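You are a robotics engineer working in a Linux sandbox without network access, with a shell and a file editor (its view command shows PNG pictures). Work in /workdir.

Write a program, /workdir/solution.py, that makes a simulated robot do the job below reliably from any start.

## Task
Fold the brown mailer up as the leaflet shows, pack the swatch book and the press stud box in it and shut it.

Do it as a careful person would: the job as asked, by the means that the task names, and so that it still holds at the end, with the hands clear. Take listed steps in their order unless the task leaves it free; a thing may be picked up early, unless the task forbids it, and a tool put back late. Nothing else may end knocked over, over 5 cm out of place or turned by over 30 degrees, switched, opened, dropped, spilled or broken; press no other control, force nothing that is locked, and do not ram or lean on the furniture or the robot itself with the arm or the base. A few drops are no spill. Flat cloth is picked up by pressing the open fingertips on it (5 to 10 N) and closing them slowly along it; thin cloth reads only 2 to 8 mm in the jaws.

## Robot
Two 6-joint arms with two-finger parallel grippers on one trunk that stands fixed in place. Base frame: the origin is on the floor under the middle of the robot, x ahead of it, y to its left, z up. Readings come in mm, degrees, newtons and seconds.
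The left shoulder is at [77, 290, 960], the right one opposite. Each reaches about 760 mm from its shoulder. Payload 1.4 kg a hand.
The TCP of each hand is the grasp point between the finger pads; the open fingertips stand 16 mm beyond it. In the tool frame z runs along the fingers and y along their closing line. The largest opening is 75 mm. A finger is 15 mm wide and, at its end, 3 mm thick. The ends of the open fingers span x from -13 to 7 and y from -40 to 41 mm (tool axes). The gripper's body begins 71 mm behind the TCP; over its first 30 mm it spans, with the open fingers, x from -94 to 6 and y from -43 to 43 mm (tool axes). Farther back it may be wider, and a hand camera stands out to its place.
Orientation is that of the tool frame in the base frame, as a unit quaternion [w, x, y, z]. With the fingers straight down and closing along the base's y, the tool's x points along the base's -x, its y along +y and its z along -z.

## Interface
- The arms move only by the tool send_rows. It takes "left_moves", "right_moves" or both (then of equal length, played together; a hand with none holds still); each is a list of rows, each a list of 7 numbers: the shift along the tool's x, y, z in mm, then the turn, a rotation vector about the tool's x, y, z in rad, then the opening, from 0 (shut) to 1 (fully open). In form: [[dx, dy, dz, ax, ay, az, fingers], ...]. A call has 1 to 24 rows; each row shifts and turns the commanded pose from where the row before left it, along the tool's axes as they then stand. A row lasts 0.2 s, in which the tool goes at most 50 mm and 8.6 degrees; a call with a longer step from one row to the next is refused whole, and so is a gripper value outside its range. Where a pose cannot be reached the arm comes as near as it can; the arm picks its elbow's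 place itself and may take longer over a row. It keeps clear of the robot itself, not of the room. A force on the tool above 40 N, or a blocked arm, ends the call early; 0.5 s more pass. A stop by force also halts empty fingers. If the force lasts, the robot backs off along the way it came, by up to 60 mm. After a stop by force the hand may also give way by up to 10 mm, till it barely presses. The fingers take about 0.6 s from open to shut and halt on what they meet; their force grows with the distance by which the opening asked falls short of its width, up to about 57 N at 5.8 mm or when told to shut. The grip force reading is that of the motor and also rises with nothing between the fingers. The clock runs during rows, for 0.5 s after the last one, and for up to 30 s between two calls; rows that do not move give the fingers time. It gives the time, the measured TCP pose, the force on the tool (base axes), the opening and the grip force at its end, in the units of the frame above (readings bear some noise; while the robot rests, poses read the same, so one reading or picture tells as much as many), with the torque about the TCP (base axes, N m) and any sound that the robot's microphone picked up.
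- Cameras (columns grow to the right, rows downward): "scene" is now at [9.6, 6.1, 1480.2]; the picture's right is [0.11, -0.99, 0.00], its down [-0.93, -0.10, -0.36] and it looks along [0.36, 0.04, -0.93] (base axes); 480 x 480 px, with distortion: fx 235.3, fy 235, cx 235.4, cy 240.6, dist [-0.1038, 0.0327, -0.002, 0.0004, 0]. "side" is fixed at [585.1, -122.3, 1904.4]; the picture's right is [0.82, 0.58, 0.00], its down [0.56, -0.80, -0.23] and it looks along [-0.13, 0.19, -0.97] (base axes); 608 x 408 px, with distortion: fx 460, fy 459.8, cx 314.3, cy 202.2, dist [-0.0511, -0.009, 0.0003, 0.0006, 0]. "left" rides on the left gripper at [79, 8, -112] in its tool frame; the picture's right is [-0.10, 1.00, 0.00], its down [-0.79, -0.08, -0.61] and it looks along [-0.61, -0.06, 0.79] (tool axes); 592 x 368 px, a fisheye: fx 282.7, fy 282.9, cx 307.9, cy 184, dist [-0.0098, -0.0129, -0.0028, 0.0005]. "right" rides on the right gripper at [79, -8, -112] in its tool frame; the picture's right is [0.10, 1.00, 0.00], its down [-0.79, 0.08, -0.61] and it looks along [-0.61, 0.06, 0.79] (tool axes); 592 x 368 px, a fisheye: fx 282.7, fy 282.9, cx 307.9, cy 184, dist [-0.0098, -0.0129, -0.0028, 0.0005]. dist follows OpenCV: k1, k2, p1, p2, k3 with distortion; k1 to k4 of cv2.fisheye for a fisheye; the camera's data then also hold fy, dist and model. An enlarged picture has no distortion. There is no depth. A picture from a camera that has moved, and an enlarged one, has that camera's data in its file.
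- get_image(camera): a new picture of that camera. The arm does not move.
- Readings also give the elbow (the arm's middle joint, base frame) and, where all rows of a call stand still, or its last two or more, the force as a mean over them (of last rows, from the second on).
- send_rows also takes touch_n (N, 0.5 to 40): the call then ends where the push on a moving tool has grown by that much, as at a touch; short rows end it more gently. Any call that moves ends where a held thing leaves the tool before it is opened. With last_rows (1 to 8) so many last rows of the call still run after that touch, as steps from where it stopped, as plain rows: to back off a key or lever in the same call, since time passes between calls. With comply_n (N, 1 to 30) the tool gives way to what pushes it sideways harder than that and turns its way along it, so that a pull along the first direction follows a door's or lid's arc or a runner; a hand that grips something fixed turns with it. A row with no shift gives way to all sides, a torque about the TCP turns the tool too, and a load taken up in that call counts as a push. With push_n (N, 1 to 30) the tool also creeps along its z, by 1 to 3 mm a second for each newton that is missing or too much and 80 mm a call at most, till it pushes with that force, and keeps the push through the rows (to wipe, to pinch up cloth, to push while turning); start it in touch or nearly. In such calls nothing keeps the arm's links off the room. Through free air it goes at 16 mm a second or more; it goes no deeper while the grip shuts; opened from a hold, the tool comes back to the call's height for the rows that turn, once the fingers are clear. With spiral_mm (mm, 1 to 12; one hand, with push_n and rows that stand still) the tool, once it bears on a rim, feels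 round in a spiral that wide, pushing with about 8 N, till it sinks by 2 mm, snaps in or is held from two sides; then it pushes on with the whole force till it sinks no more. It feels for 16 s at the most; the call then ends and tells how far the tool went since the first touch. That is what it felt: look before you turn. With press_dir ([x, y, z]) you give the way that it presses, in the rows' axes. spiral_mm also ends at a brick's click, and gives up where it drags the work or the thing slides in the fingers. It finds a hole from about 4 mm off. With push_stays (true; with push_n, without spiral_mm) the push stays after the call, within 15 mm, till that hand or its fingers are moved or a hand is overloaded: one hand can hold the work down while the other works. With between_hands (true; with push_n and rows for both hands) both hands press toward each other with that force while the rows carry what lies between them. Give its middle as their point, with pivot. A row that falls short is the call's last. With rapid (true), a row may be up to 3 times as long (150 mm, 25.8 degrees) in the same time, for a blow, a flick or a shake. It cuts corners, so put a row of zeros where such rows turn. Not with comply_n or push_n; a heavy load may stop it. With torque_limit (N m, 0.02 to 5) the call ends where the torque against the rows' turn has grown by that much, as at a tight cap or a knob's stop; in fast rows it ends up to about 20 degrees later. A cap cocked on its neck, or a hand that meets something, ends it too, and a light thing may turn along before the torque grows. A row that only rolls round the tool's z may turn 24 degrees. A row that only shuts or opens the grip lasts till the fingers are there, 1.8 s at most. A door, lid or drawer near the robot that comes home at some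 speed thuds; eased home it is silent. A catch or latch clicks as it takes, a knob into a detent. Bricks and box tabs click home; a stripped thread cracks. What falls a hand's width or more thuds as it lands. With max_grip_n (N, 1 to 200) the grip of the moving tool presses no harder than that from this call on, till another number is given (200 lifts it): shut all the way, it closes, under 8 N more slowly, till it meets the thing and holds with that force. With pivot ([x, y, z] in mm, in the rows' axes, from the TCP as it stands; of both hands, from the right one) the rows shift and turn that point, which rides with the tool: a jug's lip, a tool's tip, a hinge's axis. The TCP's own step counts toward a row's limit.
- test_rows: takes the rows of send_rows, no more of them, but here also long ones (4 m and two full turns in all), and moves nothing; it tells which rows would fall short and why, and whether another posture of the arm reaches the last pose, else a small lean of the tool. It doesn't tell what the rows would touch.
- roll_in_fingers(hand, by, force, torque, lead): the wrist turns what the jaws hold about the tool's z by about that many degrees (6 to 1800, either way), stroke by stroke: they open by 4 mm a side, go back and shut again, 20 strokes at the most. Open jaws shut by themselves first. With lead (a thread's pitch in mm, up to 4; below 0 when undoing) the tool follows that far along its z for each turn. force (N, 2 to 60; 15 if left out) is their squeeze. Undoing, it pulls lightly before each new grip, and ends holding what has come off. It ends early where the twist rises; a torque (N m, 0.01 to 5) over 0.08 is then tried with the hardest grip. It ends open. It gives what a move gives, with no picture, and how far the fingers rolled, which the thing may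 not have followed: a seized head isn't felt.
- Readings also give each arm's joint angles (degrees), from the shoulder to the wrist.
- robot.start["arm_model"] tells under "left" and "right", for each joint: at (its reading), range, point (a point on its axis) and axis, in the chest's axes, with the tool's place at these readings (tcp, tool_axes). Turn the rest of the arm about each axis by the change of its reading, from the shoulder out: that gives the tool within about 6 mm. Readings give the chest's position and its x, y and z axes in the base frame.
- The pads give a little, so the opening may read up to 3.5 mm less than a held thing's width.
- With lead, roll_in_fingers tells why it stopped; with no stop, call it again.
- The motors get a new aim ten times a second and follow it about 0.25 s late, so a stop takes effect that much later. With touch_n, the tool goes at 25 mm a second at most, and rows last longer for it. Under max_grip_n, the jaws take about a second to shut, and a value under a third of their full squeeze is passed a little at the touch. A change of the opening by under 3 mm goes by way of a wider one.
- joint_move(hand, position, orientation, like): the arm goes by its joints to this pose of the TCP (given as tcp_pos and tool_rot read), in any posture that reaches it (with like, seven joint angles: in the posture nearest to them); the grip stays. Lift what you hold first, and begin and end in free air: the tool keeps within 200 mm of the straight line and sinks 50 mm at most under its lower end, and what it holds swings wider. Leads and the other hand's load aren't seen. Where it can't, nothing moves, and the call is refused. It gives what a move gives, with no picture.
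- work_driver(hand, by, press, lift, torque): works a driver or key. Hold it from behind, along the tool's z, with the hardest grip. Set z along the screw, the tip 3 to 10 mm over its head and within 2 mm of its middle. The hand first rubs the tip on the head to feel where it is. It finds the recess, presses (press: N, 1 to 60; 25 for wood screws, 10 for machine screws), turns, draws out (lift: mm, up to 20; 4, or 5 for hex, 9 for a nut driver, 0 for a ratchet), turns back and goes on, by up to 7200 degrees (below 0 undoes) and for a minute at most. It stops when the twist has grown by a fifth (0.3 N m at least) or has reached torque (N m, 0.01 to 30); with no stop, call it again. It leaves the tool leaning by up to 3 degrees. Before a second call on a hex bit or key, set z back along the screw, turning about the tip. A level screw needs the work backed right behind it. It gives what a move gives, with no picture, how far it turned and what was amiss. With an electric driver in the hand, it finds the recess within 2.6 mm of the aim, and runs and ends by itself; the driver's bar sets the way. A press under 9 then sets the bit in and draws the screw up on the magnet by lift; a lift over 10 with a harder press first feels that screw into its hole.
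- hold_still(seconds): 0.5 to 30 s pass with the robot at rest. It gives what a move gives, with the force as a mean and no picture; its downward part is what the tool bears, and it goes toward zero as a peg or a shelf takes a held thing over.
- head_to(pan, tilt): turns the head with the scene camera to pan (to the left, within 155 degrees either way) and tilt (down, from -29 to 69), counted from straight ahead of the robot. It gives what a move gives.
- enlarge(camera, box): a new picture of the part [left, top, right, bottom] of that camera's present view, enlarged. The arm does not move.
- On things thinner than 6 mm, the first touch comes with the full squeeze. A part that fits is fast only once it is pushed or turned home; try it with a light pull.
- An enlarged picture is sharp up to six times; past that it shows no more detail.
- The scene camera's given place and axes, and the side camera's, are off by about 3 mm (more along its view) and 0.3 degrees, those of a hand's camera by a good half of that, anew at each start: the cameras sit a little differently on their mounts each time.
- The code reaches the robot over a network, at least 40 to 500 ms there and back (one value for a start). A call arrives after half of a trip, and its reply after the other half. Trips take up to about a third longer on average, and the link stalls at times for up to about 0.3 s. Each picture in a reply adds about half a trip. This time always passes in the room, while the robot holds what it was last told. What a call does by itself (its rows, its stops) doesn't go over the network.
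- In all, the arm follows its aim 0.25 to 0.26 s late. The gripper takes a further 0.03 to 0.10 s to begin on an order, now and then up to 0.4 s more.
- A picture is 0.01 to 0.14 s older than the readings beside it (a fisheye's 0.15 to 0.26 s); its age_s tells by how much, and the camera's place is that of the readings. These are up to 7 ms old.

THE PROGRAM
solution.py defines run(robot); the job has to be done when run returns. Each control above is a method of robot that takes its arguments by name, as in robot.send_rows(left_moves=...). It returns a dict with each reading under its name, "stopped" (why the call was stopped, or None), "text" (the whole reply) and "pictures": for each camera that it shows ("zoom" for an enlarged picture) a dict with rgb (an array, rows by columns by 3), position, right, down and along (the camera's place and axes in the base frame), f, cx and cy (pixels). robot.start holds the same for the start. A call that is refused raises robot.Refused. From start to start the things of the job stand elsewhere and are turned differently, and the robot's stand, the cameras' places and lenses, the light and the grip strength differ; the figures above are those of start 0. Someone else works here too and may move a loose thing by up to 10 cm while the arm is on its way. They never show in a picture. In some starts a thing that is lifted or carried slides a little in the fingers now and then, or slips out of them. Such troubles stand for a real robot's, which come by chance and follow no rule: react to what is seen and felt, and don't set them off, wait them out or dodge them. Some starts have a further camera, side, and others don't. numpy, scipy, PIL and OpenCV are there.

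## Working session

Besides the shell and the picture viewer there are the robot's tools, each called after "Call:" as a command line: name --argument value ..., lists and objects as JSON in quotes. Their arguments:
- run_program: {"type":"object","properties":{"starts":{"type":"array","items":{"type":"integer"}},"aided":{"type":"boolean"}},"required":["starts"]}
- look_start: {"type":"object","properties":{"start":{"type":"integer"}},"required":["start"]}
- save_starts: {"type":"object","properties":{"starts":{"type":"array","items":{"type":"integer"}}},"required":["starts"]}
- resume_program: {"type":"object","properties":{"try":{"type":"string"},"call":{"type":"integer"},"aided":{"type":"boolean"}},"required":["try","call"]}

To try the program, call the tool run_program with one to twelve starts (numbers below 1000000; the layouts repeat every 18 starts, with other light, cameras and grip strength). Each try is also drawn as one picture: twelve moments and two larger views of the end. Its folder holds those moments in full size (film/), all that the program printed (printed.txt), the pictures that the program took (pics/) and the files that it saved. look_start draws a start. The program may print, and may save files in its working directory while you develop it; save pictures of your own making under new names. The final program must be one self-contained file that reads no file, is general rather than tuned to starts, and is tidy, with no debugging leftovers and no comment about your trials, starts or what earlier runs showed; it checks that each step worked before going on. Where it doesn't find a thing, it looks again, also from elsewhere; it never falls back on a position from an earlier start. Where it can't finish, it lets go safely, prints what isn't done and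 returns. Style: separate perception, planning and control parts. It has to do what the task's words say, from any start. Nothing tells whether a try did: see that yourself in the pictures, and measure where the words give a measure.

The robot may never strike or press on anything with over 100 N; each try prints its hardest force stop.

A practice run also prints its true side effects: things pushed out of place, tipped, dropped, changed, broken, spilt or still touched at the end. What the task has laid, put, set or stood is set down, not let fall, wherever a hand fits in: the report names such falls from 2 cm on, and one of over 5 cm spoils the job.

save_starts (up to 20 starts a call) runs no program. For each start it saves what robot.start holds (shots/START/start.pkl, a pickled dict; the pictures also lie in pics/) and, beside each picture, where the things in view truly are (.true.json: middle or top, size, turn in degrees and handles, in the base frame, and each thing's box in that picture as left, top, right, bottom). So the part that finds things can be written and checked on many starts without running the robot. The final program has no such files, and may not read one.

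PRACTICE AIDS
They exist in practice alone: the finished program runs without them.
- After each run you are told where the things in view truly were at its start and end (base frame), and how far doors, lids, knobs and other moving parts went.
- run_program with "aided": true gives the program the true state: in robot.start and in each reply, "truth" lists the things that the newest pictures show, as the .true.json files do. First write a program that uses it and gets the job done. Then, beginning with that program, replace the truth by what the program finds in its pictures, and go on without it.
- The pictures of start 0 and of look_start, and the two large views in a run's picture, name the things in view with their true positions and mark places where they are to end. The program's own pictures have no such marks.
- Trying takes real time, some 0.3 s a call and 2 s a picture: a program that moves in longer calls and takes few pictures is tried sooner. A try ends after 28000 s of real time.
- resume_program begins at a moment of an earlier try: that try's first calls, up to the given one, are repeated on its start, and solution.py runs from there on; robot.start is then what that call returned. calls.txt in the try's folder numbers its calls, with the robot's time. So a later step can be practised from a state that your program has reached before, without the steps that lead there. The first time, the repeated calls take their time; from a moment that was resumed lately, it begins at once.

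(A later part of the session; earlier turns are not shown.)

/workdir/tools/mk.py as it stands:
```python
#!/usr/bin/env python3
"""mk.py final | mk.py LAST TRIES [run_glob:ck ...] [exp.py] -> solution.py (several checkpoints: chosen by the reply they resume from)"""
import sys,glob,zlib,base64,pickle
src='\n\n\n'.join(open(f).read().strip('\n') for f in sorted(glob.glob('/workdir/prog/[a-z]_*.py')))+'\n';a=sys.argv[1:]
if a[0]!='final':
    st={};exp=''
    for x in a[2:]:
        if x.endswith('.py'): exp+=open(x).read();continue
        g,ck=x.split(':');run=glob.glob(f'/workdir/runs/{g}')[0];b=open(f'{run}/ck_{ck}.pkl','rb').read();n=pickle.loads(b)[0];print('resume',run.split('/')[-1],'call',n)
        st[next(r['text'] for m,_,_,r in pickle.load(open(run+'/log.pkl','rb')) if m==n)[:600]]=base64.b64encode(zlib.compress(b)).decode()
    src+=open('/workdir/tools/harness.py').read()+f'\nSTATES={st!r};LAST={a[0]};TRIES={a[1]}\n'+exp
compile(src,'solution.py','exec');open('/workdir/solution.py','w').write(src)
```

View /workdir/pics/m.png

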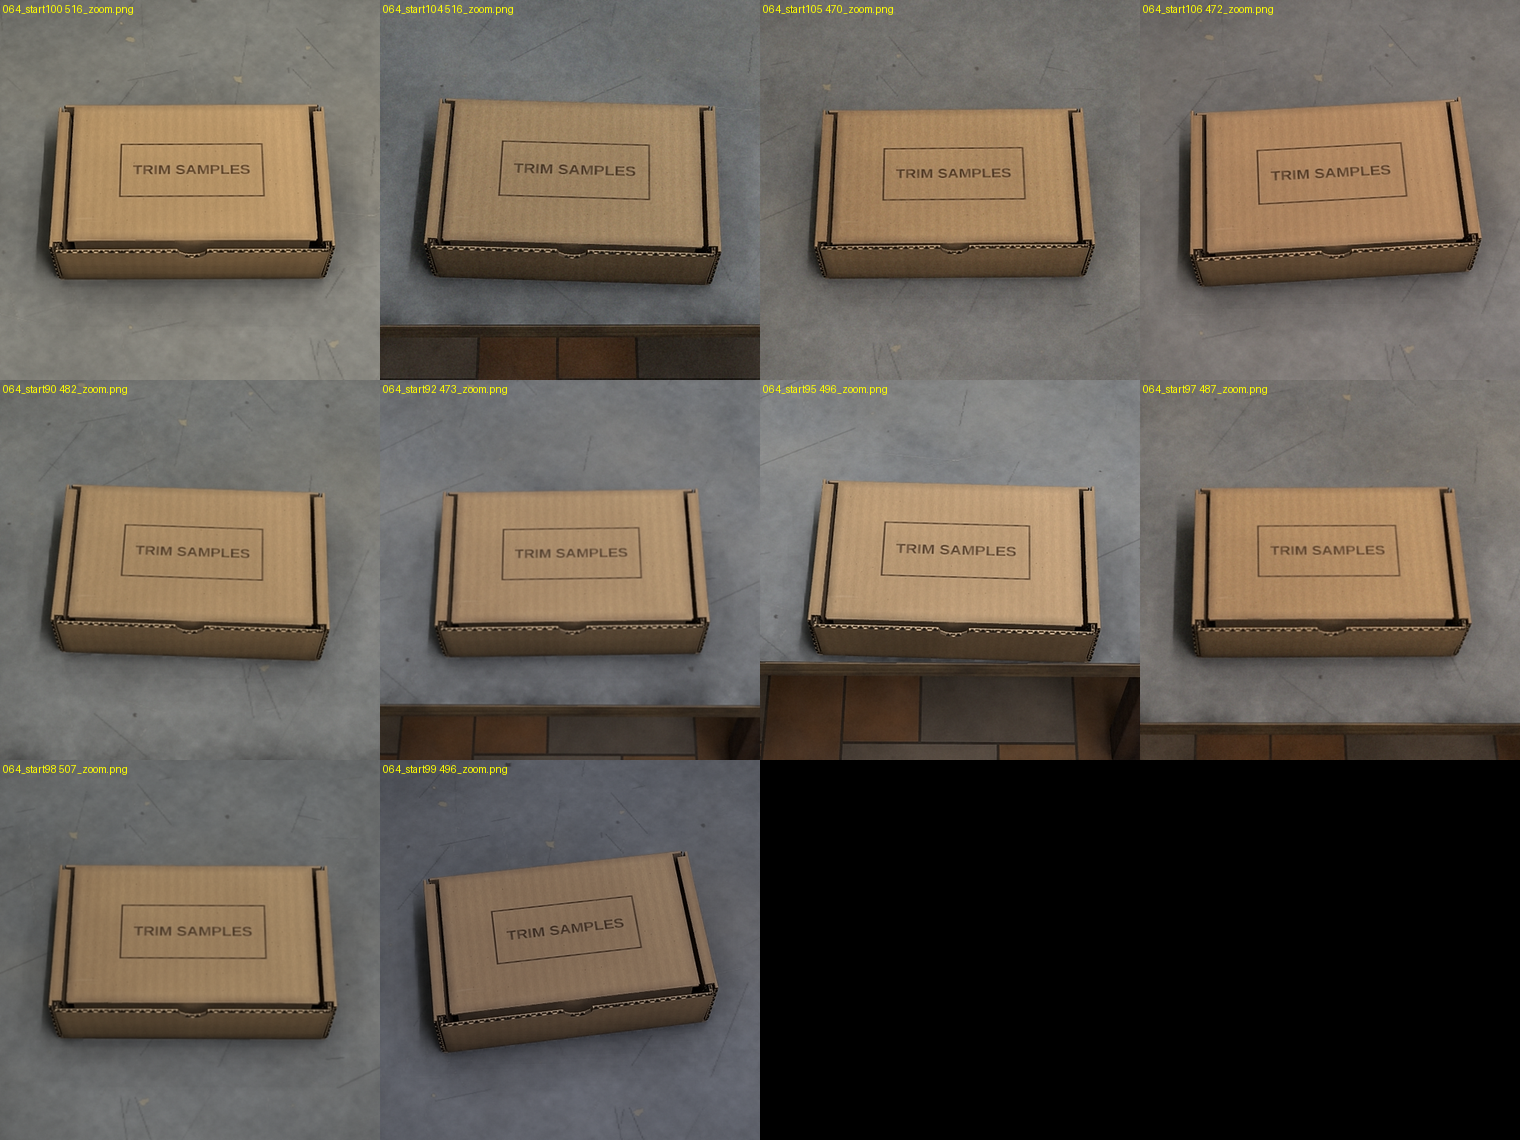

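```bash
cd /workdir && echo "PEEK=set()" > exp/nopeek.py && tools/mk.py 10 4 exp/nopeek.py && cat tools/sum.sh
```

```text
#!/bin/bash
for d in /workdir/runs/$1_*; do echo "## ${d##*/}: $(grep '== CK' $d/out.txt | tail -1 | cut -c4-60) $(grep -E '^\[' $d/out.txt | tail -1 | cut -d']' -f3 | cut -c1-40)"; grep -E "!!|File|Error|stopped|short" $d/out.txt | grep -v "left the tool" | cut -c1-130; done
```

Call:
run_program --starts '[91,93,94,96,101,102,103,107,113,115,117,124]' --aided true

```text
start 91: the program ran to its end; ended at 921 s after 419 calls; force stops 0; side effects: none; picture: runs/065_start91/film.png
truly, at the start (base frame, mm): brown mailer middle [400.0, 24.0, 741.0], turned -99.0 degrees; swatch book middle [398.0, 350.0, 748.0], turned 32.0 degrees; brown mailer inside top [404.0, 23.0, 743.0], turned -99.0 degrees; press stud box middle [481.0, -319.0, 749.0], turned -173.0 degrees; brown mailer right front ear middle [294.0, -87.0, 741.0], turned to -0.0 degrees (shut 90.0, open 0.0); brown mailer right outer wall middle [380.0, -109.0, 741.0], turned to -0.0 degrees (shut 90.0, open 0.0); brown mailer right wall top middle [375.0, -142.0, 741.0], turned to 0.0 degrees (shut 90.0, open 0.0); brown mailer right inner wall middle [370.0, -175.0, 741.0], turned to 0.0 degrees (shut 90.0, open 0.0); brown mailer front wall middle [312.0, 37.0, 741.0], turned to 0.0 degrees (shut 90.0, open 0.0); brown mailer right back ear middle [468.0, -114.0, 741.0], turned to 0.0 degrees (shut 90.0, open 0.0); brown mailer back wall middle [489.0, 10.0, 741.0], turned to -0.0 degrees (shut 90.0, open 0.0); brown mailer right lid wing middle [559.0, -116.0, 741.0], turned to 0.0 degrees (shut 90.0, open 0.0); brown mailer left front ear middle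 [332.0, 162.0, 741.0], turned to -0.0 degrees (shut 90.0, open 0.0); brown mailer lid middle [576.0, -3.0, 741.0], turned to -0.0 degrees (shut 90.0, open 0.0); brown mailer left outer wall middle [421.0, 156.0, 741.0], turned to -0.0 degrees (shut 90.0, open 0.0); mailer leaflet middle [645.0, 399.0, 873.0], turned -77.0 degrees
truly, at the end (base frame, mm): brown mailer middle [398.0, 5.0, 741.0], turned -92.0 degrees; swatch book middle [402.0, 3.0, 751.0], turned -92.0 degrees; brown mailer inside top [402.0, 4.0, 743.0], turned -92.0 degrees; press stud box middle [399.0, 7.0, 769.0], turned 88.0 degrees; brown mailer left front ear middle [366.0, 106.0, 773.0], turned to 89.5 degrees (shut 90.0, open 0.0); brown mailer left wall top middle [402.0, 105.0, 802.0], turned to 92.9 degrees (shut 90.0, open 0.0); brown mailer right front ear middle [360.0, -94.0, 773.0], turned to 89.5 degrees (shut 90.0, open 0.0); brown mailer right wall top middle [395.0, -96.0, 802.0], turned to 92.7 degrees (shut 90.0, open 0.0); brown mailer left outer wall middle [402.0, 108.0, 772.0], turned to 89.5 degrees (shut 90.0, open 0.0); brown mailer left inner wall middle [401.0, 101.0, 772.0], turned to 86.4 degrees (shut 90.0, open 0.0); brown mailer right outer wall middle [395.0, -99.0, 772.0], turned to 89.5 degrees (shut 90.0, open 0.0); brown mailer left lid wing middle [403.0, 94.0, 778.0], turned to 96.0 degrees (shut 90.0, open 0.0); brown mailer right inner wall middle [395.0, -92.0, 772.0], turned to 86.7 degrees (shut 90.0, open 0.0)
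truly, parts that move: brown mailer right front ear turns from 90 (shut) to 0 (open) degrees: -0 at the start, -12.7 to 167 on the way, 89.5 at the end; brown mailer right outer wall turns from 90 (shut) to 0 (open) degrees: -0 at the start, -1.8 to 90.4 on the way, 89.5 at the end; brown mailer right wall top turns from 90 (shut) to 0 (open) degrees: 0 at the start, 0 to 98 on the way, 92.7 at the end; brown mailer right inner wall turns from 90 (shut) to 0 (open) degrees: 0 at the start, 0 to 110.9 on the way, 86.7 at the end; brown mailer front wall turns from 90 (shut) to 0 (open) degrees: 0 at the start, 0 to 140.2 on the way, 84.9 at the end; brown mailer right back ear turns from 90 (shut) to 0 (open) degrees: 0 at the start, -0.5 to 156.5 on the way, 89.5 at the end; brown mailer back wall turns from 90 (shut) to 0 (open) degrees: -0 at the start, -0 to 89.8 on the way, 89.8 at the end; brown mailer right lid wing turns from 90 (shut) to 0 (open) degrees: 0 at the start, -7.2 to 161.5 on the way, 96.3 at the end

start 93: the program ran to its end; ended at 1139 s after 479 calls; force stops 0; side effects: none; picture: runs/065_start93/film.png
truly, at the start (base frame, mm): brown mailer middle [408.0, -2.0, 741.0], turned -106.0 degrees; swatch book middle [296.0, 306.0, 748.0], turned -159.0 degrees; brown mailer inside top [412.0, -3.0, 743.0], turned -106.0 degrees; press stud box middle [456.0, -359.0, 749.0], turned -36.0 degrees; brown mailer right wall top middle [363.0, -164.0, 741.0], turned to 0.0 degrees (shut 90.0, open 0.0); brown mailer right inner wall middle [354.0, -196.0, 741.0], turned to 0.0 degrees (shut 90.0, open 0.0); brown mailer right outer wall middle [372.0, -131.0, 741.0], turned to -0.0 degrees (shut 90.0, open 0.0);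 brown mailer right front ear middle [289.0, -100.0, 741.0], turned to -0.0 degrees (shut 90.0, open 0.0); brown mailer right back ear middle [459.0, -147.0, 741.0], turned to 0.0 degrees (shut 90.0, open 0.0); brown mailer right lid wing middle [549.0, -160.0, 741.0], turned to 0.0 degrees (shut 90.0, open 0.0); brown mailer front wall middle [322.0, 22.0, 741.0], turned to 0.0 degrees (shut 90.0, open 0.0); brown mailer left front ear middle [357.0, 143.0, 741.0], turned to -0.0 degrees (shut 90.0, open 0.0); brown mailer back wall middle [494.0, -26.0, 741.0], turned to -0.0 degrees (shut 90.0, open 0.0); brown mailer left outer wall middle [444.0, 127.0, 741.0], turned to -0.0 degrees (shut 90.0, open 0.0); brown mailer lid middle [579.0, -50.0, 741.0], turned to -0.0 degrees (shut 90.0, open 0.0); brown mailer left wall top middle [453.0, 160.0, 741.0], turned to 0.0 degrees (shut 90.0, open 0.0)
truly, at the end (base frame, mm): brown mailer middle [391.0, -7.0, 741.0], turned -92.0 degrees; swatch book middle [400.0, -6.0, 751.0], turned -92.0 degrees; brown mailer inside top [395.0, -7.0, 743.0], turned -92.0 degrees; press stud box middle [393.0, -4.0, 769.0], turned -92.0 degrees; brown mailer right wall top middle [387.0, -107.0, 802.0], turned to 93.0 degrees (shut 90.0, open 0.0); brown mailer right front ear middle [352.0, -105.0, 773.0], turned to 89.5 degrees (shut 90.0, open 0.0); brown mailer left front ear middle [360.0, 95.0, 773.0], turned to 89.5 degrees (shut 90.0, open 0.0); brown mailer left wall top middle [395.0, 94.0, 802.0], turned to 93.1 degrees (shut 90.0, open 0.0); brown mailer right outer wall middle [387.0, -110.0, 772.0], turned to 89.6 degrees (shut 90.0, open 0.0); brown mailer right inner wall middle [388.0, -103.0, 772.0], turned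 to 86.3 degrees (shut 90.0, open 0.0); brown mailer left outer wall middle [395.0, 97.0, 772.0], turned to 89.6 degrees (shut 90.0, open 0.0); brown mailer right lid wing middle [388.0, -96.0, 778.0], turned to 97.5 degrees (shut 90.0, open 0.0); brown mailer left inner wall middle [395.0, 90.0, 772.0], turned to 86.3 degrees (shut 90.0, open 0.0)
truly, parts that move: brown mailer right wall top turns from 90 (shut) to 0 (open) degrees: 0 at the start, 0 to 97.6 on the way, 93 at the end; brown mailer right inner wall turns from 90 (shut) to 0 (open) degrees: 0 at the start, 0 to 110.3 on the way, 86.3 at the end; brown mailer right outer wall turns from 90 (shut) to 0 (open) degrees: -0 at the start, -1.5 to 90.4 on the way, 89.6 at the end; brown mailer right front ear turns from 90 (shut) to 0 (open) degrees: -0 at the start, -13.4 to 165.1 on the way, 89.5 at the end; brown mailer right back ear turns from 90 (shut) to 0 (open) degrees: 0 at the start, -0.5 to 157.4 on the way, 89.5 at the end; brown mailer right lid wing turns from 90 (shut) to 0 (open) degrees: 0 at the start, -5.4 to 163.5 on the way, 97.5 at the end; brown mailer front wall turns from 90 (shut) to 0 (open) degrees: 0 at the start, 0 to 140.5 on the way, 85 at the end; brown mailer left front ear turns from 90 (shut) to 0 (open) degrees: -0 at the start, -11.8 to 144.6 on the way, 89.5 at the end

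start 94: the program ran to its end; ended at 989 s after 436 calls; force stops 0; side effects: none; picture: runs/065_start94/film.png
truly, at the start (base frame, mm): brown mailer middle [392.0, 17.0, 741.0], turned -78.0 degrees; swatch book middle [392.0, 331.0, 748.0], turned 174.0 degrees; brown mailer inside top [396.0, 17.0, 743.0], turned -78.0 degrees; press stud box middle [499.0, -304.0, 749.0], turned -152.0 degrees; brown mailer right front ear middle [331.0, -125.0, 741.0], turned to -0.0 degrees (shut 90.0, open 0.0); brown mailer left front ear middle [280.0, 122.0, 741.0], turned to -0.0 degrees (shut 90.0, open 0.0); brown mailer left outer wall middle [365.0, 148.0, 741.0], turned to -0.0 degrees (shut 90.0, open 0.0); brown mailer left wall top middle [358.0, 181.0, 741.0], turned to 0.0 degrees (shut 90.0, open 0.0); brown mailer left inner wall middle [352.0, 214.0, 741.0], turned to 0.0 degrees (shut 90.0, open 0.0); brown mailer right outer wall middle [419.0, -115.0, 741.0], turned to -0.0 degrees (shut 90.0, open 0.0); brown mailer front wall middle [305.0, -1.0, 741.0], turned to 0.0 degrees (shut 90.0, open 0.0); brown mailer right wall top middle [426.0, -148.0, 741.0], turned to 0.0 degrees (shut 90.0, open 0.0); brown mailer right inner wall middle [433.0, -180.0, 741.0], turned to 0.0 degrees (shut 90.0, open 0.0); brown mailer left back ear middle [453.0, 158.0, 741.0], turned to 0.0 degrees (shut 90.0, open 0.0); brown mailer back wall middle [480.0, 35.0, 741.0], turned to -0.0 degrees (shut 90.0, open 0.0); brown mailer right back ear middle [504.0, -89.0, 741.0], turned to 0.0 degrees (shut 90.0, open 0.0)
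truly, at the end (base frame, mm): brown mailer middle [400.0, -1.0, 741.0], turned -88.0 degrees; swatch book middle [404.0, -2.0, 751.0], turned 92.0 degrees; brown mailer inside top [404.0, -1.0, 743.0], turned -88.0 degrees; press stud box middle [402.0, -3.0, 769.0], turned -89.0 degrees; brown mailer left wall top middle [397.0, 100.0, 802.0], turned to 93.3 degrees (shut 90.0, open 0.0); brown mailer left front ear middle [362.0, 98.0, 773.0], turned to 89.5 degrees (shut 90.0, open 0.0); brown mailer right front ear middle [368.0, -102.0, 773.0], turned to 89.5 degrees (shut 90.0, open 0.0); brown mailer right wall top middle [403.0, -101.0, 802.0], turned to 92.8 degrees (shut 90.0, open 0.0); brown mailer left outer wall middle [397.0, 103.0, 772.0], turned to 89.5 degrees (shut 90.0, open 0.0); brown mailer left inner wall middle [397.0, 96.0, 772.0], turned to 86.0 degrees (shut 90.0, open 0.0); brown mailer right outer wall middle [403.0, -104.0, 772.0], turned to 89.5 degrees (shut 90.0, open 0.0); mailer leaflet middle [631.0, 411.0, 873.0], turned -93.0 degrees; brown mailer left lid wing middle [400.0, 89.0, 778.0], turned to 96.4 degrees (shut 90.0, open 0.0); brown mailer right inner wall middle [403.0, -97.0, 772.0], turned to 86.5 degrees (shut 90.0, open 0.0)
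truly, parts that move: brown mailer right front ear turns from 90 (shut) to 0 (open) degrees: -0 at the start, -11.6 to 169.2 on the way, 89.5 at the end; brown mailer left front ear turns from 90 (shut) to 0 (open) degrees: -0 at the start, -10.1 to 144.9 on the way, 89.5 at the end; brown mailer left outer wall turns from 90 (shut) to 0 (open) degrees: -0 at the start, -0 to 90.4 on the way, 89.5 at the end; brown mailer left wall top turns from 90 (shut) to 0 (open) degrees: 0 at the start, -0.9 to 94.5 on the way, 93.3 at the end; brown mailer left inner wall turns from 90 (shut) to 0 (open) degrees: 0 at the start, 0 to 107.2 on the way, 86 at the end; brown mailer right outer wall turns from 90 (shut) to 0 (open) degrees: -0 at the start, -1.8 to 90.4 on the way, 89.5 at the end; brown mailer front wall turns from 90 (shut) to 0 (open) degrees: 0 at the start, 0 to 139.7 on the way, 85.3 at the end; brown mailer right wall top turns from 90 (shut) to 0 (open) degrees: 0 at the start, 0 to 96.8 on the way, 92.8 at the end

start 96: the program ran to its end; ended at 952 s after 427 calls; force stops 0; side effects: none; picture: runs/065_start96/film.png
truly, at the start (base frame, mm): brown mailer middle [328.0, 57.0, 741.0], turned -76.0 degrees; swatch book middle [408.0, 424.0, 748.0], turned 2.0 degrees; brown mailer inside top [332.0, 58.0, 743.0], turned -76.0 degrees; press stud box middle [271.0, -205.0, 749.0], turned 159.0 degrees; brown mailer right front ear middle [274.0, -87.0, 741.0], turned to -0.0 degrees (shut 90.0, open 0.0); brown mailer front wall middle [242.0, 35.0, 741.0], turned to 0.0 degrees (shut 90.0, open 0.0); brown mailer right outer wall middle [361.0, -73.0, 741.0], turned to -0.0 degrees (shut 90.0, open 0.0); brown mailer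 right wall top middle [369.0, -106.0, 741.0], turned to 0.0 degrees (shut 90.0, open 0.0); brown mailer right inner wall middle [377.0, -138.0, 741.0], turned to 0.0 degrees (shut 90.0, open 0.0); brown mailer right back ear middle [445.0, -44.0, 741.0], turned to 0.0 degrees (shut 90.0, open 0.0); brown mailer back wall middle [415.0, 79.0, 741.0], turned to -0.0 degrees (shut 90.0, open 0.0); brown mailer left front ear middle [212.0, 158.0, 741.0], turned to -0.0 degrees (shut 90.0, open 0.0); brown mailer left outer wall middle [295.0, 187.0, 741.0], turned to -0.0 degrees (shut 90.0, open 0.0); brown mailer right lid wing middle [529.0, -10.0, 741.0], turned to 0.0 degrees (shut 90.0, open 0.0); brown mailer left wall top middle [287.0, 220.0, 741.0], turned to 0.0 degrees (shut 90.0, open 0.0); brown mailer left back ear middle [383.0, 201.0, 741.0], turned to 0.0 degrees (shut 90.0, open 0.0)
truly, at the end (base frame, mm): brown mailer middle [402.0, -1.0, 741.0], turned -89.0 degrees; swatch book middle [406.0, -3.0, 751.0], turned -89.0 degrees; brown mailer inside top [406.0, -1.0, 743.0], turned -89.0 degrees; press stud box middle [404.0, -1.0, 769.0], turned 92.0 degrees; brown mailer left front ear middle [365.0, 99.0, 772.0], turned to 89.5 degrees (shut 90.0, open 0.0); brown mailer left wall top middle [400.0, 99.0, 802.0], turned to 93.1 degrees (shut 90.0, open 0.0); brown mailer right front ear middle [369.0, -102.0, 772.0], turned to 89.5 degrees (shut 90.0, open 0.0); brown mailer right wall top middle [404.0, -101.0, 802.0], turned to 93.4 degrees (shut 90.0, open 0.0); brown mailer left outer wall middle [400.0, 103.0, 772.0], turned to 89.5 degrees (shut 90.0, open 0.0); brown mailer left inner wall middle [400.0, 96.0, 772.0], turned to 86.2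 degrees (shut 90.0, open 0.0); brown mailer right outer wall middle [404.0, -104.0, 772.0], turned to 89.5 degrees (shut 90.0, open 0.0); brown mailer left lid wing middle [404.0, 89.0, 778.0], turned to 96.6 degrees (shut 90.0, open 0.0)
truly, parts that move: brown mailer right front ear turns from 90 (shut) to 0 (open) degrees: -0 at the start, -11.7 to 168.9 on the way, 89.5 at the end; brown mailer front wall turns from 90 (shut) to 0 (open) degrees: 0 at the start, 0 to 139.6 on the way, 86 at the end; brown mailer right outer wall turns from 90 (shut) to 0 (open) degrees: -0 at the start, -1.8 to 90.4 on the way, 89.5 at the end; brown mailer right wall top turns from 90 (shut) to 0 (open) degrees: 0 at the start, 0 to 98.9 on the way, 93.4 at the end; brown mailer right inner wall turns from 90 (shut) to 0 (open) degrees: 0 at the start, 0 to 107.3 on the way, 85.9 at the end; brown mailer right back ear turns from 90 (shut) to 0 (open) degrees: 0 at the start, -0.4 to 155.8 on the way, 89.5 at the end; brown mailer back wall turns from 90 (shut) to 0 (open) degrees: -0 at the start, -0 to 88.9 on the way, 87.7 at the end; brown mailer left front ear turns from 90 (shut) to 0 (open) degrees: -0 at the start, -10 to 141.1 on the way, 89.5 at the end

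start 101: the program ran to its end; ended at 1045 s after 432 calls; force stops 0; side effects: none; picture: runs/065_start101/film.png
truly, at the start (base frame, mm): brown mailer middle [420.0, 137.0, 741.0], turned -108.0 degrees; swatch book middle [454.0, 479.0, 748.0], turned 60.0 degrees; brown mailer inside top [424.0, 135.0, 743.0], turned -108.0 degrees; press stud box middle [447.0, -227.0, 749.0], turned 63.0 degrees; brown mailer right inner wall middle [360.0, -55.0, 741.0], turned to 0.0 degrees (shut 90.0, open 0.0); brown mailer right wall top middle [370.0, -24.0, 741.0], turned to 0.0 degrees (shut 90.0, open 0.0); brown mailer right front ear middle [298.0, 43.0, 741.0], turned to -0.0 degrees (shut 90.0, open 0.0); brown mailer right outer wall middle [380.0, 9.0, 741.0], turned to -0.0 degrees (shut 90.0, open 0.0); brown mailer right back ear middle [466.0, -10.0, 741.0], turned to 0.0 degrees (shut 90.0, open 0.0); brown mailer front wall middle [335.0, 163.0, 741.0], turned to 0.0 degrees (shut 90.0, open 0.0); brown mailer right lid wing middle [556.0, -26.0, 741.0], turned to 0.0 degrees (shut 90.0, open 0.0); brown mailer back wall middle [506.0, 109.0, 741.0], turned to -0.0 degrees (shut 90.0, open 0.0); brown mailer left front ear middle [374.0, 283.0, 741.0], turned to -0.0 degrees (shut 90.0, open 0.0); brown mailer left inner wall middle [481.0, 328.0, 741.0], turned to 0.0 degrees (shut 90.0, open 0.0); brown mailer lid middle [589.0, 83.0, 741.0], turned to -0.0 degrees (shut 90.0, open 0.0); brown mailer left wall top middle [471.0, 297.0, 741.0], turned to 0.0 degrees (shut 90.0, open 0.0)
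truly, at the end (base frame, mm): brown mailer middle [395.0, -1.0, 741.0], turned -90.0 degrees; swatch book middle [398.0, -3.0, 751.0], turned -90.0 degrees; brown mailer inside top [399.0, -1.0, 743.0], turned -90.0 degrees; brown mailer right front ear middle [359.0, -101.0, 773.0], turned to 89.5 degrees (shut 90.0, open 0.0); brown mailer right wall top middle [394.0, -101.0, 802.0], turned to 92.8 degrees (shut 90.0, open 0.0); brown mailer left front ear middle [360.0, 99.0, 773.0], turned to 89.5 degrees (shut 90.0, open 0.0); brown mailer left wall top middle [396.0, 99.0, 802.0], turned to 93.1 degrees (shut 90.0, open 0.0); brown mailer right outer wall middle [394.0, -105.0, 772.0], turned to 89.5 degrees (shut 90.0, open 0.0); brown mailer left outer wall middle [396.0, 103.0, 772.0], turned to 89.5 degrees (shut 90.0, open 0.0); brown mailer right inner wall middle [394.0, -97.0, 772.0], turned to 86.5 degrees (shut 90.0, open 0.0); brown mailer left inner wall middle [395.0, 95.0, 772.0], turned to 86.2 degrees (shut 90.0, open 0.0); brown mailer right lid wing middle [395.0, -90.0, 778.0], turned to 98.4 degrees (shut 90.0, open 0.0); brown mailer left lid wing middle [397.0, 89.0, 778.0], turned to 95.7 degrees (shut 90.0, open 0.0)
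truly, parts that move: brown mailer right inner wall turns from 90 (shut) to 0 (open) degrees: 0 at the start, 0 to 110.7 on the way, 86.5 at the end; brown mailer right wall top turns from 90 (shut) to 0 (open) degrees: 0 at the start, 0 to 98 on the way, 92.8 at the end; brown mailer right front ear turns from 90 (shut) to 0 (open) degrees: -0 at the start, -12.8 to 164.9 on the way, 89.5 at the end; brown mailer right outer wall turns from 90 (shut) to 0 (open) degrees: -0 at the start, -1.7 to 90.4 on the way, 89.5 at the end; brown mailer right back ear turns from 90 (shut) to 0 (open) degrees: 0 at the start, -0.5 to 158.5 on the way, 89.5 at the end; brown mailer front wall turns from 90 (shut) to 0 (open) degrees: 0 at the start, 0 to 140.2 on the way, 85.7 at the end; brown mailer right lid wing turns from 90 (shut) to 0 (open) degrees: 0 at the start, -6 to 164.7 on the way, 98.4 at the end; brown mailer back wall turns from 90 (shut) to 0 (open) degrees: -0 at the start, -0 to 90.3 on the way, 90.2 at the end

start 102: the program ran to its end; ended at 1288 s after 539 calls; force stops 0; side effects: none; picture: runs/065_start102/film.png
truly, at the start (base frame, mm): brown mailer middle [460.0, -30.0, 741.0], turned -135.0 degrees; swatch book middle [291.0, 213.0, 748.0], turned 153.0 degrees; brown mailer inside top [463.0, -32.0, 743.0], turned -135.0 degrees; press stud box middle [392.0, -276.0, 749.0], turned -4.0 degrees; brown mailer front wall middle [397.0, 34.0, 741.0], turned to 0.0 degrees (shut 90.0, open 0.0); brown mailer right front ear middle [308.0, -56.0, 741.0], turned to -0.0 degrees (shut 90.0, open 0.0); brown mailer left front ear middle [487.0, 122.0, 741.0], turned to -0.0 degrees (shut 90.0, open 0.0); brown mailer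 right inner wall middle [317.0, -171.0, 741.0], turned to 0.0 degrees (shut 90.0, open 0.0); brown mailer right wall top middle [341.0, -148.0, 741.0], turned to 0.0 degrees (shut 90.0, open 0.0); brown mailer right outer wall middle [365.0, -124.0, 741.0], turned to -0.0 degrees (shut 90.0, open 0.0); brown mailer right back ear middle [433.0, -181.0, 741.0], turned to 0.0 degrees (shut 90.0, open 0.0); brown mailer left outer wall middle [555.0, 65.0, 741.0], turned to -0.0 degrees (shut 90.0, open 0.0); brown mailer left wall top middle [579.0, 89.0, 741.0], turned to 0.0 degrees (shut 90.0, open 0.0); brown mailer right lid wing middle [505.0, -237.0, 741.0], turned to 0.0 degrees (shut 90.0, open 0.0); brown mailer left inner wall middle [603.0, 112.0, 741.0], turned to 0.0 degrees (shut 90.0, open 0.0); brown mailer back wall middle [523.0, -93.0, 741.0], turned to -0.0 degrees (shut 90.0, open 0.0)
truly, at the end (base frame, mm): brown mailer middle [407.0, 2.0, 741.0], turned -89.0 degrees; swatch book middle [408.0, 2.0, 751.0], turned -88.0 degrees; brown mailer inside top [411.0, 3.0, 743.0], turned -89.0 degrees; press stud box middle [409.0, 4.0, 769.0], turned 92.0 degrees; brown mailer left front ear middle [370.0, 102.0, 773.0], turned to 89.5 degrees (shut 90.0, open 0.0); brown mailer left wall top middle [406.0, 103.0, 803.0], turned to 90.3 degrees (shut 90.0, open 0.0); brown mailer right front ear middle [373.0, -98.0, 773.0], turned to 89.5 degrees (shut 90.0, open 0.0); brown mailer right wall top middle [409.0, -98.0, 803.0], turned to 89.0 degrees (shut 90.0, open 0.0); brown mailer left outer wall middle [406.0, 106.0, 772.0], turned to 89.5 degrees (shut 90.0, open 0.0); brown mailer left inner wall middle [406.0, 99.0, 772.0], turned to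 89.0 degrees (shut 90.0, open 0.0); brown mailer right outer wall middle [409.0, -101.0, 772.0], turned to 89.5 degrees (shut 90.0, open 0.0); brown mailer left lid wing middle [406.0, 92.0, 778.0], turned to 96.8 degrees (shut 90.0, open 0.0)
truly, parts that move: brown mailer front wall turns from 90 (shut) to 0 (open) degrees: 0 at the start, 0 to 139.8 on the way, 84.4 at the end; brown mailer right front ear turns from 90 (shut) to 0 (open) degrees: -0 at the start, -11.9 to 167.7 on the way, 89.5 at the end; brown mailer left front ear turns from 90 (shut) to 0 (open) degrees: -0 at the start, -10.4 to 143.9 on the way, 89.5 at the end; brown mailer right inner wall turns from 90 (shut) to 0 (open) degrees: 0 at the start, 0 to 111.7 on the way, 90.3 at the end; brown mailer right wall top turns from 90 (shut) to 0 (open) degrees: 0 at the start, 0 to 90.9 on the way, 89 at the end; brown mailer right outer wall turns from 90 (shut) to 0 (open) degrees: -0 at the start, -1.7 to 90.4 on the way, 89.5 at the end; brown mailer right back ear turns from 90 (shut) to 0 (open) degrees: 0 at the start, -0.5 to 157.5 on the way, 89.5 at the end; brown mailer left outer wall turns from 90 (shut) to 0 (open) degrees: -0 at the start, -0.1 to 90.4 on the way, 89.5 at the end

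start 103: the program ran to its end; ended at 932 s after 413 calls; force stops 0; side effects: none; picture: runs/065_start103/film.png
truly, at the start (base frame, mm): brown mailer middle [373.0, 2.0, 741.0], turned -81.0 degrees; swatch book middle [355.0, 390.0, 748.0], turned 65.0 degrees; brown mailer inside top [377.0, 2.0, 743.0], turned -81.0 degrees; press stud box middle [308.0, -296.0, 749.0], turned 6.0 degrees; brown mailer left front ear middle [267.0, 113.0, 741.0], turned to -0.0 degrees (shut 90.0, open 0.0); brown mailer left outer wall middle [353.0, 134.0, 741.0], turned to -0.0 degrees (shut 90.0, open 0.0); brown mailer left wall top middle [347.0, 168.0, 741.0], turned to 0.0 degrees (shut 90.0, open 0.0); brown mailer left inner wall middle [342.0, 200.0, 741.0], turned to 0.0 degrees (shut 90.0, open 0.0); brown mailer right front ear middle [305.0, -136.0, 741.0], turned to -0.0 degrees (shut 90.0, open 0.0); brown mailer right outer wall middle [394.0, -131.0, 741.0], turned to -0.0 degrees (shut 90.0, open 0.0); brown mailer right wall top middle [399.0, -164.0, 741.0], turned to 0.0 degrees (shut 90.0, open 0.0); brown mailer left back ear middle [441.0, 140.0, 741.0], turned to 0.0 degrees (shut 90.0, open 0.0); brown mailer front wall middle [285.0, -12.0, 741.0], turned to 0.0 degrees (shut 90.0, open 0.0); brown mailer right inner wall middle [404.0, -197.0, 741.0], turned to 0.0 degrees (shut 90.0, open 0.0); brown mailer right back ear middle [480.0, -109.0, 741.0], turned to 0.0 degrees (shut 90.0, open 0.0); brown mailer back wall middle [462.0, 15.0, 741.0], turned to -0.0 degrees (shut 90.0, open 0.0)
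truly, at the end (base frame, mm): brown mailer middle [399.0, 18.0, 741.0], turned -86.0 degrees; swatch book middle [404.0, 19.0, 751.0], turned -84.0 degrees; brown mailer inside top [403.0, 18.0, 743.0], turned -86.0 degrees; press stud box middle [402.0, 20.0, 769.0], turned 95.0 degrees; brown mailer left wall top middle [392.0, 118.0, 802.0], turned to 92.8 degrees (shut 90.0, open 0.0); brown mailer left front ear middle [356.0, 115.0, 773.0], turned to 89.5 degrees (shut 90.0, open 0.0); brown mailer left outer wall middle [391.0, 121.0, 772.0], turned to 89.6 degrees (shut 90.0, open 0.0); brown mailer left inner wall middle [392.0, 114.0, 772.0], turned to 86.5 degrees (shut 90.0, open 0.0); brown mailer left lid wing middle [393.0, 107.0, 778.0], turned to 96.3 degrees (shut 90.0, open 0.0); mailer leaflet middle [621.0, 462.0, 873.0], turned -94.0 degrees; brown mailer left back ear middle [424.0, 120.0, 770.0], turned to 89.5 degrees (shut 90.0, open 0.0); brown mailer right front ear middle [372.0, -85.0, 773.0], turned to 89.5 degrees (shut 90.0, open 0.0); brown mailer right wall top middle [407.0, -82.0, 802.0], turned to 92.4 degrees (shut 90.0, open 0.0)
truly, parts that move: brown mailer left front ear turns from 90 (shut) to 0 (open) degrees: -0 at the start, -12.7 to 144.1 on the way, 89.5 at the end; brown mailer left outer wall turns from 90 (shut) to 0 (open) degrees: -0 at the start, -0 to 90.4 on the way, 89.6 at the end; brown mailer left wall top turns from 90 (shut) to 0 (open) degrees: 0 at the start, -0.9 to 98.5 on the way, 92.8 at the end; brown mailer left inner wall turns from 90 (shut) to 0 (open) degrees: 0 at the start, 0 to 110.5 on the way, 86.5 at the end; brown mailer right front ear turns from 90 (shut) to 0 (open) degrees: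 -0 at the start, -14.3 to 164.9 on the way, 89.5 at the end; brown mailer right outer wall turns from 90 (shut) to 0 (open) degrees: -0 at the start, -1.7 to 90.4 on the way, 89.6 at the end; brown mailer right wall top turns from 90 (shut) to 0 (open) degrees: 0 at the start, 0 to 98.5 on the way, 92.4 at the end; brown mailer left back ear turns from 90 (shut) to 0 (open) degrees: 0 at the start, -4.2 to 143.5 on the way, 89.5 at the end

start 107: the program ran to its end; ended at 957 s after 432 calls; force stops 0; side effects: none; picture: runs/065_start107/film.png
truly, at the start (base frame, mm): brown mailer middle [436.0, -67.0, 742.0], turned -41.0 degrees; swatch book middle [352.0, 316.0, 748.0], turned -63.0 degrees; brown mailer inside top [439.0, -64.0, 743.0], turned -41.0 degrees; press stud box middle [365.0, -264.0, 749.0], turned 26.0 degrees; brown mailer left inner wall middle [284.0, 65.0, 742.0], turned to 0.0 degrees (shut 90.0, open 0.0); brown mailer left wall top middle [309.0, 43.0, 742.0], turned to 0.0 degrees (shut 90.0, open 0.0); brown mailer left outer wall middle [335.0, 21.0, 742.0], turned to 0.0 degrees (shut 90.0, open 0.0); brown mailer left back ear middle [399.0, 82.0, 741.0], turned to 0.0 degrees (shut 90.0, open 0.0); brown mailer left front ear middle [283.0, -51.0, 742.0], turned to -0.0 degrees (shut 90.0, open 0.0); brown mailer left lid wing middle [466.0, 143.0, 742.0], turned to 0.0 degrees (shut 90.0, open 0.0); brown mailer front wall middle [378.0, -134.0, 742.0], turned to -0.0 degrees (shut 90.0, open 0.0); brown mailer back wall middle [495.0, 1.0, 741.0], turned to 0.0 degrees (shut 90.0, open 0.0); brown mailer lid middle [552.0, 67.0, 742.0], turned to 0.0 degrees (shut 90.0, open 0.0); brown mailer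 right front ear middle [474.0, -216.0, 742.0], turned to -0.0 degrees (shut 90.0, open 0.0); brown mailer tuck flap middle [608.0, 131.0, 742.0], turned to -0.0 degrees (shut 90.0, open 0.0); brown mailer right outer wall middle [537.0, -155.0, 742.0], turned to 0.0 degrees (shut 90.0, open 0.0)
truly, at the end (base frame, mm): brown mailer middle [398.0, -6.0, 741.0], turned -84.0 degrees; swatch book middle [407.0, -9.0, 751.0], turned -83.0 degrees; brown mailer inside top [402.0, -6.0, 743.0], turned -84.0 degrees; press stud box middle [401.0, -6.0, 769.0], turned 97.0 degrees; brown mailer right front ear middle [374.0, -109.0, 772.0], turned to 89.5 degrees (shut 90.0, open 0.0); brown mailer right wall top middle [408.0, -106.0, 802.0], turned to 93.1 degrees (shut 90.0, open 0.0); brown mailer left wall top middle [388.0, 93.0, 802.0], turned to 93.6 degrees (shut 90.0, open 0.0); brown mailer left front ear middle [354.0, 90.0, 772.0], turned to 89.5 degrees (shut 90.0, open 0.0); mailer leaflet middle [618.0, 410.0, 873.0], turned -90.0 degrees; brown mailer right outer wall middle [409.0, -109.0, 772.0], turned to 89.6 degrees (shut 90.0, open 0.0); brown mailer right inner wall middle [408.0, -102.0, 772.0], turned to 86.2 degrees (shut 90.0, open 0.0); brown mailer left outer wall middle [388.0, 97.0, 772.0], turned to 89.6 degrees (shut 90.0, open 0.0); brown mailer right lid wing middle [408.0, -96.0, 778.0], turned to 94.5 degrees (shut 90.0, open 0.0); brown mailer left inner wall middle [389.0, 90.0, 772.0], turned to 85.7 degrees (shut 90.0, open 0.0)
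truly, parts that move: brown mailer left inner wall turns from 90 (shut) to 0 (open) degrees: 0 at the start, 0 to 109.3 on the way, 85.7 at the end; brown mailer left wall top turns from 90 (shut) to 0 (open) degrees: 0 at the start, -0.8 to 98.3 on the way, 93.6 at the end; brown mailer left outer wall turns from 90 (shut) to 0 (open) degrees: 0 at the start, 0 to 90.4 on the way, 89.6 at the end; brown mailer left back ear turns from 90 (shut) to 0 (open) degrees: 0 at the start, -4.6 to 141.8 on the way, 89.5 at the end; brown mailer left front ear turns from 90 (shut) to 0 (open) degrees: -0 at the start, -13.8 to 147 on the way, 89.5 at the end; brown mailer left lid wing turns from 90 (shut) to 0 (open) degrees: 0 at the start, -5.1 to 161.9 on the way, 96.6 at the end; brown mailer front wall turns from 90 (shut) to 0 (open) degrees: -0 at the start, -0 to 141.5 on the way, 86.3 at the end; brown mailer back wall turns from 90 (shut) to 0 (open) degrees: 0 at the start, 0 to 91.3 on the way, 91.2 at the end

start 113: the program ran to its end; ended at 1150 s after 458 calls; force stops 0; side effects: none; picture: runs/065_start113/film.png
truly, at the start (base frame, mm): brown mailer middle [456.0, 117.0, 741.0], turned -97.0 degrees; swatch book middle [532.0, 516.0, 748.0], turned 62.0 degrees; brown mailer inside top [460.0, 117.0, 743.0], turned -97.0 degrees; press stud box middle [630.0, -116.0, 749.0], turned 72.0 degrees; brown mailer right inner wall middle [433.0, -82.0, 741.0], turned to 0.0 degrees (shut 90.0, open 0.0); brown mailer left front ear middle [383.0, 253.0, 741.0], turned to -0.0 degrees (shut 90.0, open 0.0); brown mailer right wall top middle [437.0, -49.0, 741.0], turned to 0.0 degrees (shut 90.0, open 0.0); brown mailer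 left inner wall middle [479.0, 317.0, 741.0], turned to 0.0 degrees (shut 90.0, open 0.0)
truly, at the end (base frame, mm): brown mailer middle [412.0, 11.0, 741.0], turned -86.0 degrees; swatch book middle [412.0, 8.0, 751.0], turned 93.0 degrees; brown mailer inside top [416.0, 11.0, 743.0], turned -86.0 degrees; press stud box middle [412.0, 8.0, 769.0], turned 93.0 degrees; brown mailer left wall top middle [405.0, 111.0, 802.0], turned to 93.1 degrees (shut 90.0, open 0.0); brown mailer left front ear middle [370.0, 109.0, 773.0], turned to 89.5 degrees (shut 90.0, open 0.0); brown mailer right front ear middle [382.0, -91.0, 773.0], turned to 89.5 degrees (shut 90.0, open 0.0); brown mailer right wall top middle [418.0, -89.0, 802.0], turned to 92.5 degrees (shut 90.0, open 0.0); brown mailer left outer wall middle [405.0, 114.0, 772.0], turned to 89.5 degrees (shut 90.0, open 0.0); brown mailer left inner wall middle [406.0, 107.0, 772.0], turned to 86.2 degrees (shut 90.0, open 0.0); brown mailer left lid wing middle [408.0, 101.0, 778.0], turned to 95.5 degrees (shut 90.0, open 0.0); brown mailer right outer wall middle [418.0, -92.0, 772.0], turned to 89.5 degrees (shut 90.0, open 0.0)
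truly, parts that move: brown mailer right inner wall turns from 90 (shut) to 0 (open) degrees: 0 at the start, 0 to 110.5 on the way, 86.8 at the end; brown mailer left front ear turns from 90 (shut) to 0 (open) degrees: -0 at the start, -8.7 to 143.6 on the way, 89.5 at the end; brown mailer right wall top turns from 90 (shut) to 0 (open) degrees: 0 at the start, 0 to 98.1 on the way, 92.5 at the end; brown mailer left inner wall turns from 90 (shut) to 0 (open) degrees: 0 at the start, 0 to 110.1 on the way, 86.2 at the end; brown mailer left wall top turns from 90 (shut) to 0 (open) degrees: 0 at the start, -0.9 to 98.2 on the way, 93.1 at the end; brown mailer left outer wall turns from 90 (shut) to 0 (open) degrees: -0 at the start, -0 to 90.3 on the way, 89.5 at the end; brown mailer front wall turns from 90 (shut) to 0 (open) degrees: -0 at the start, -0.4 to 139 on the way, 85 at the end; brown mailer left back ear turns from 90 (shut) to 0 (open) degrees: 0 at the start, -4.2 to 143 on the way, 89.5 at the end

start 115: the program ran to its end; ended at 1060 s after 449 calls; force stops 0; side effects: none; picture: runs/065_start115/film.png
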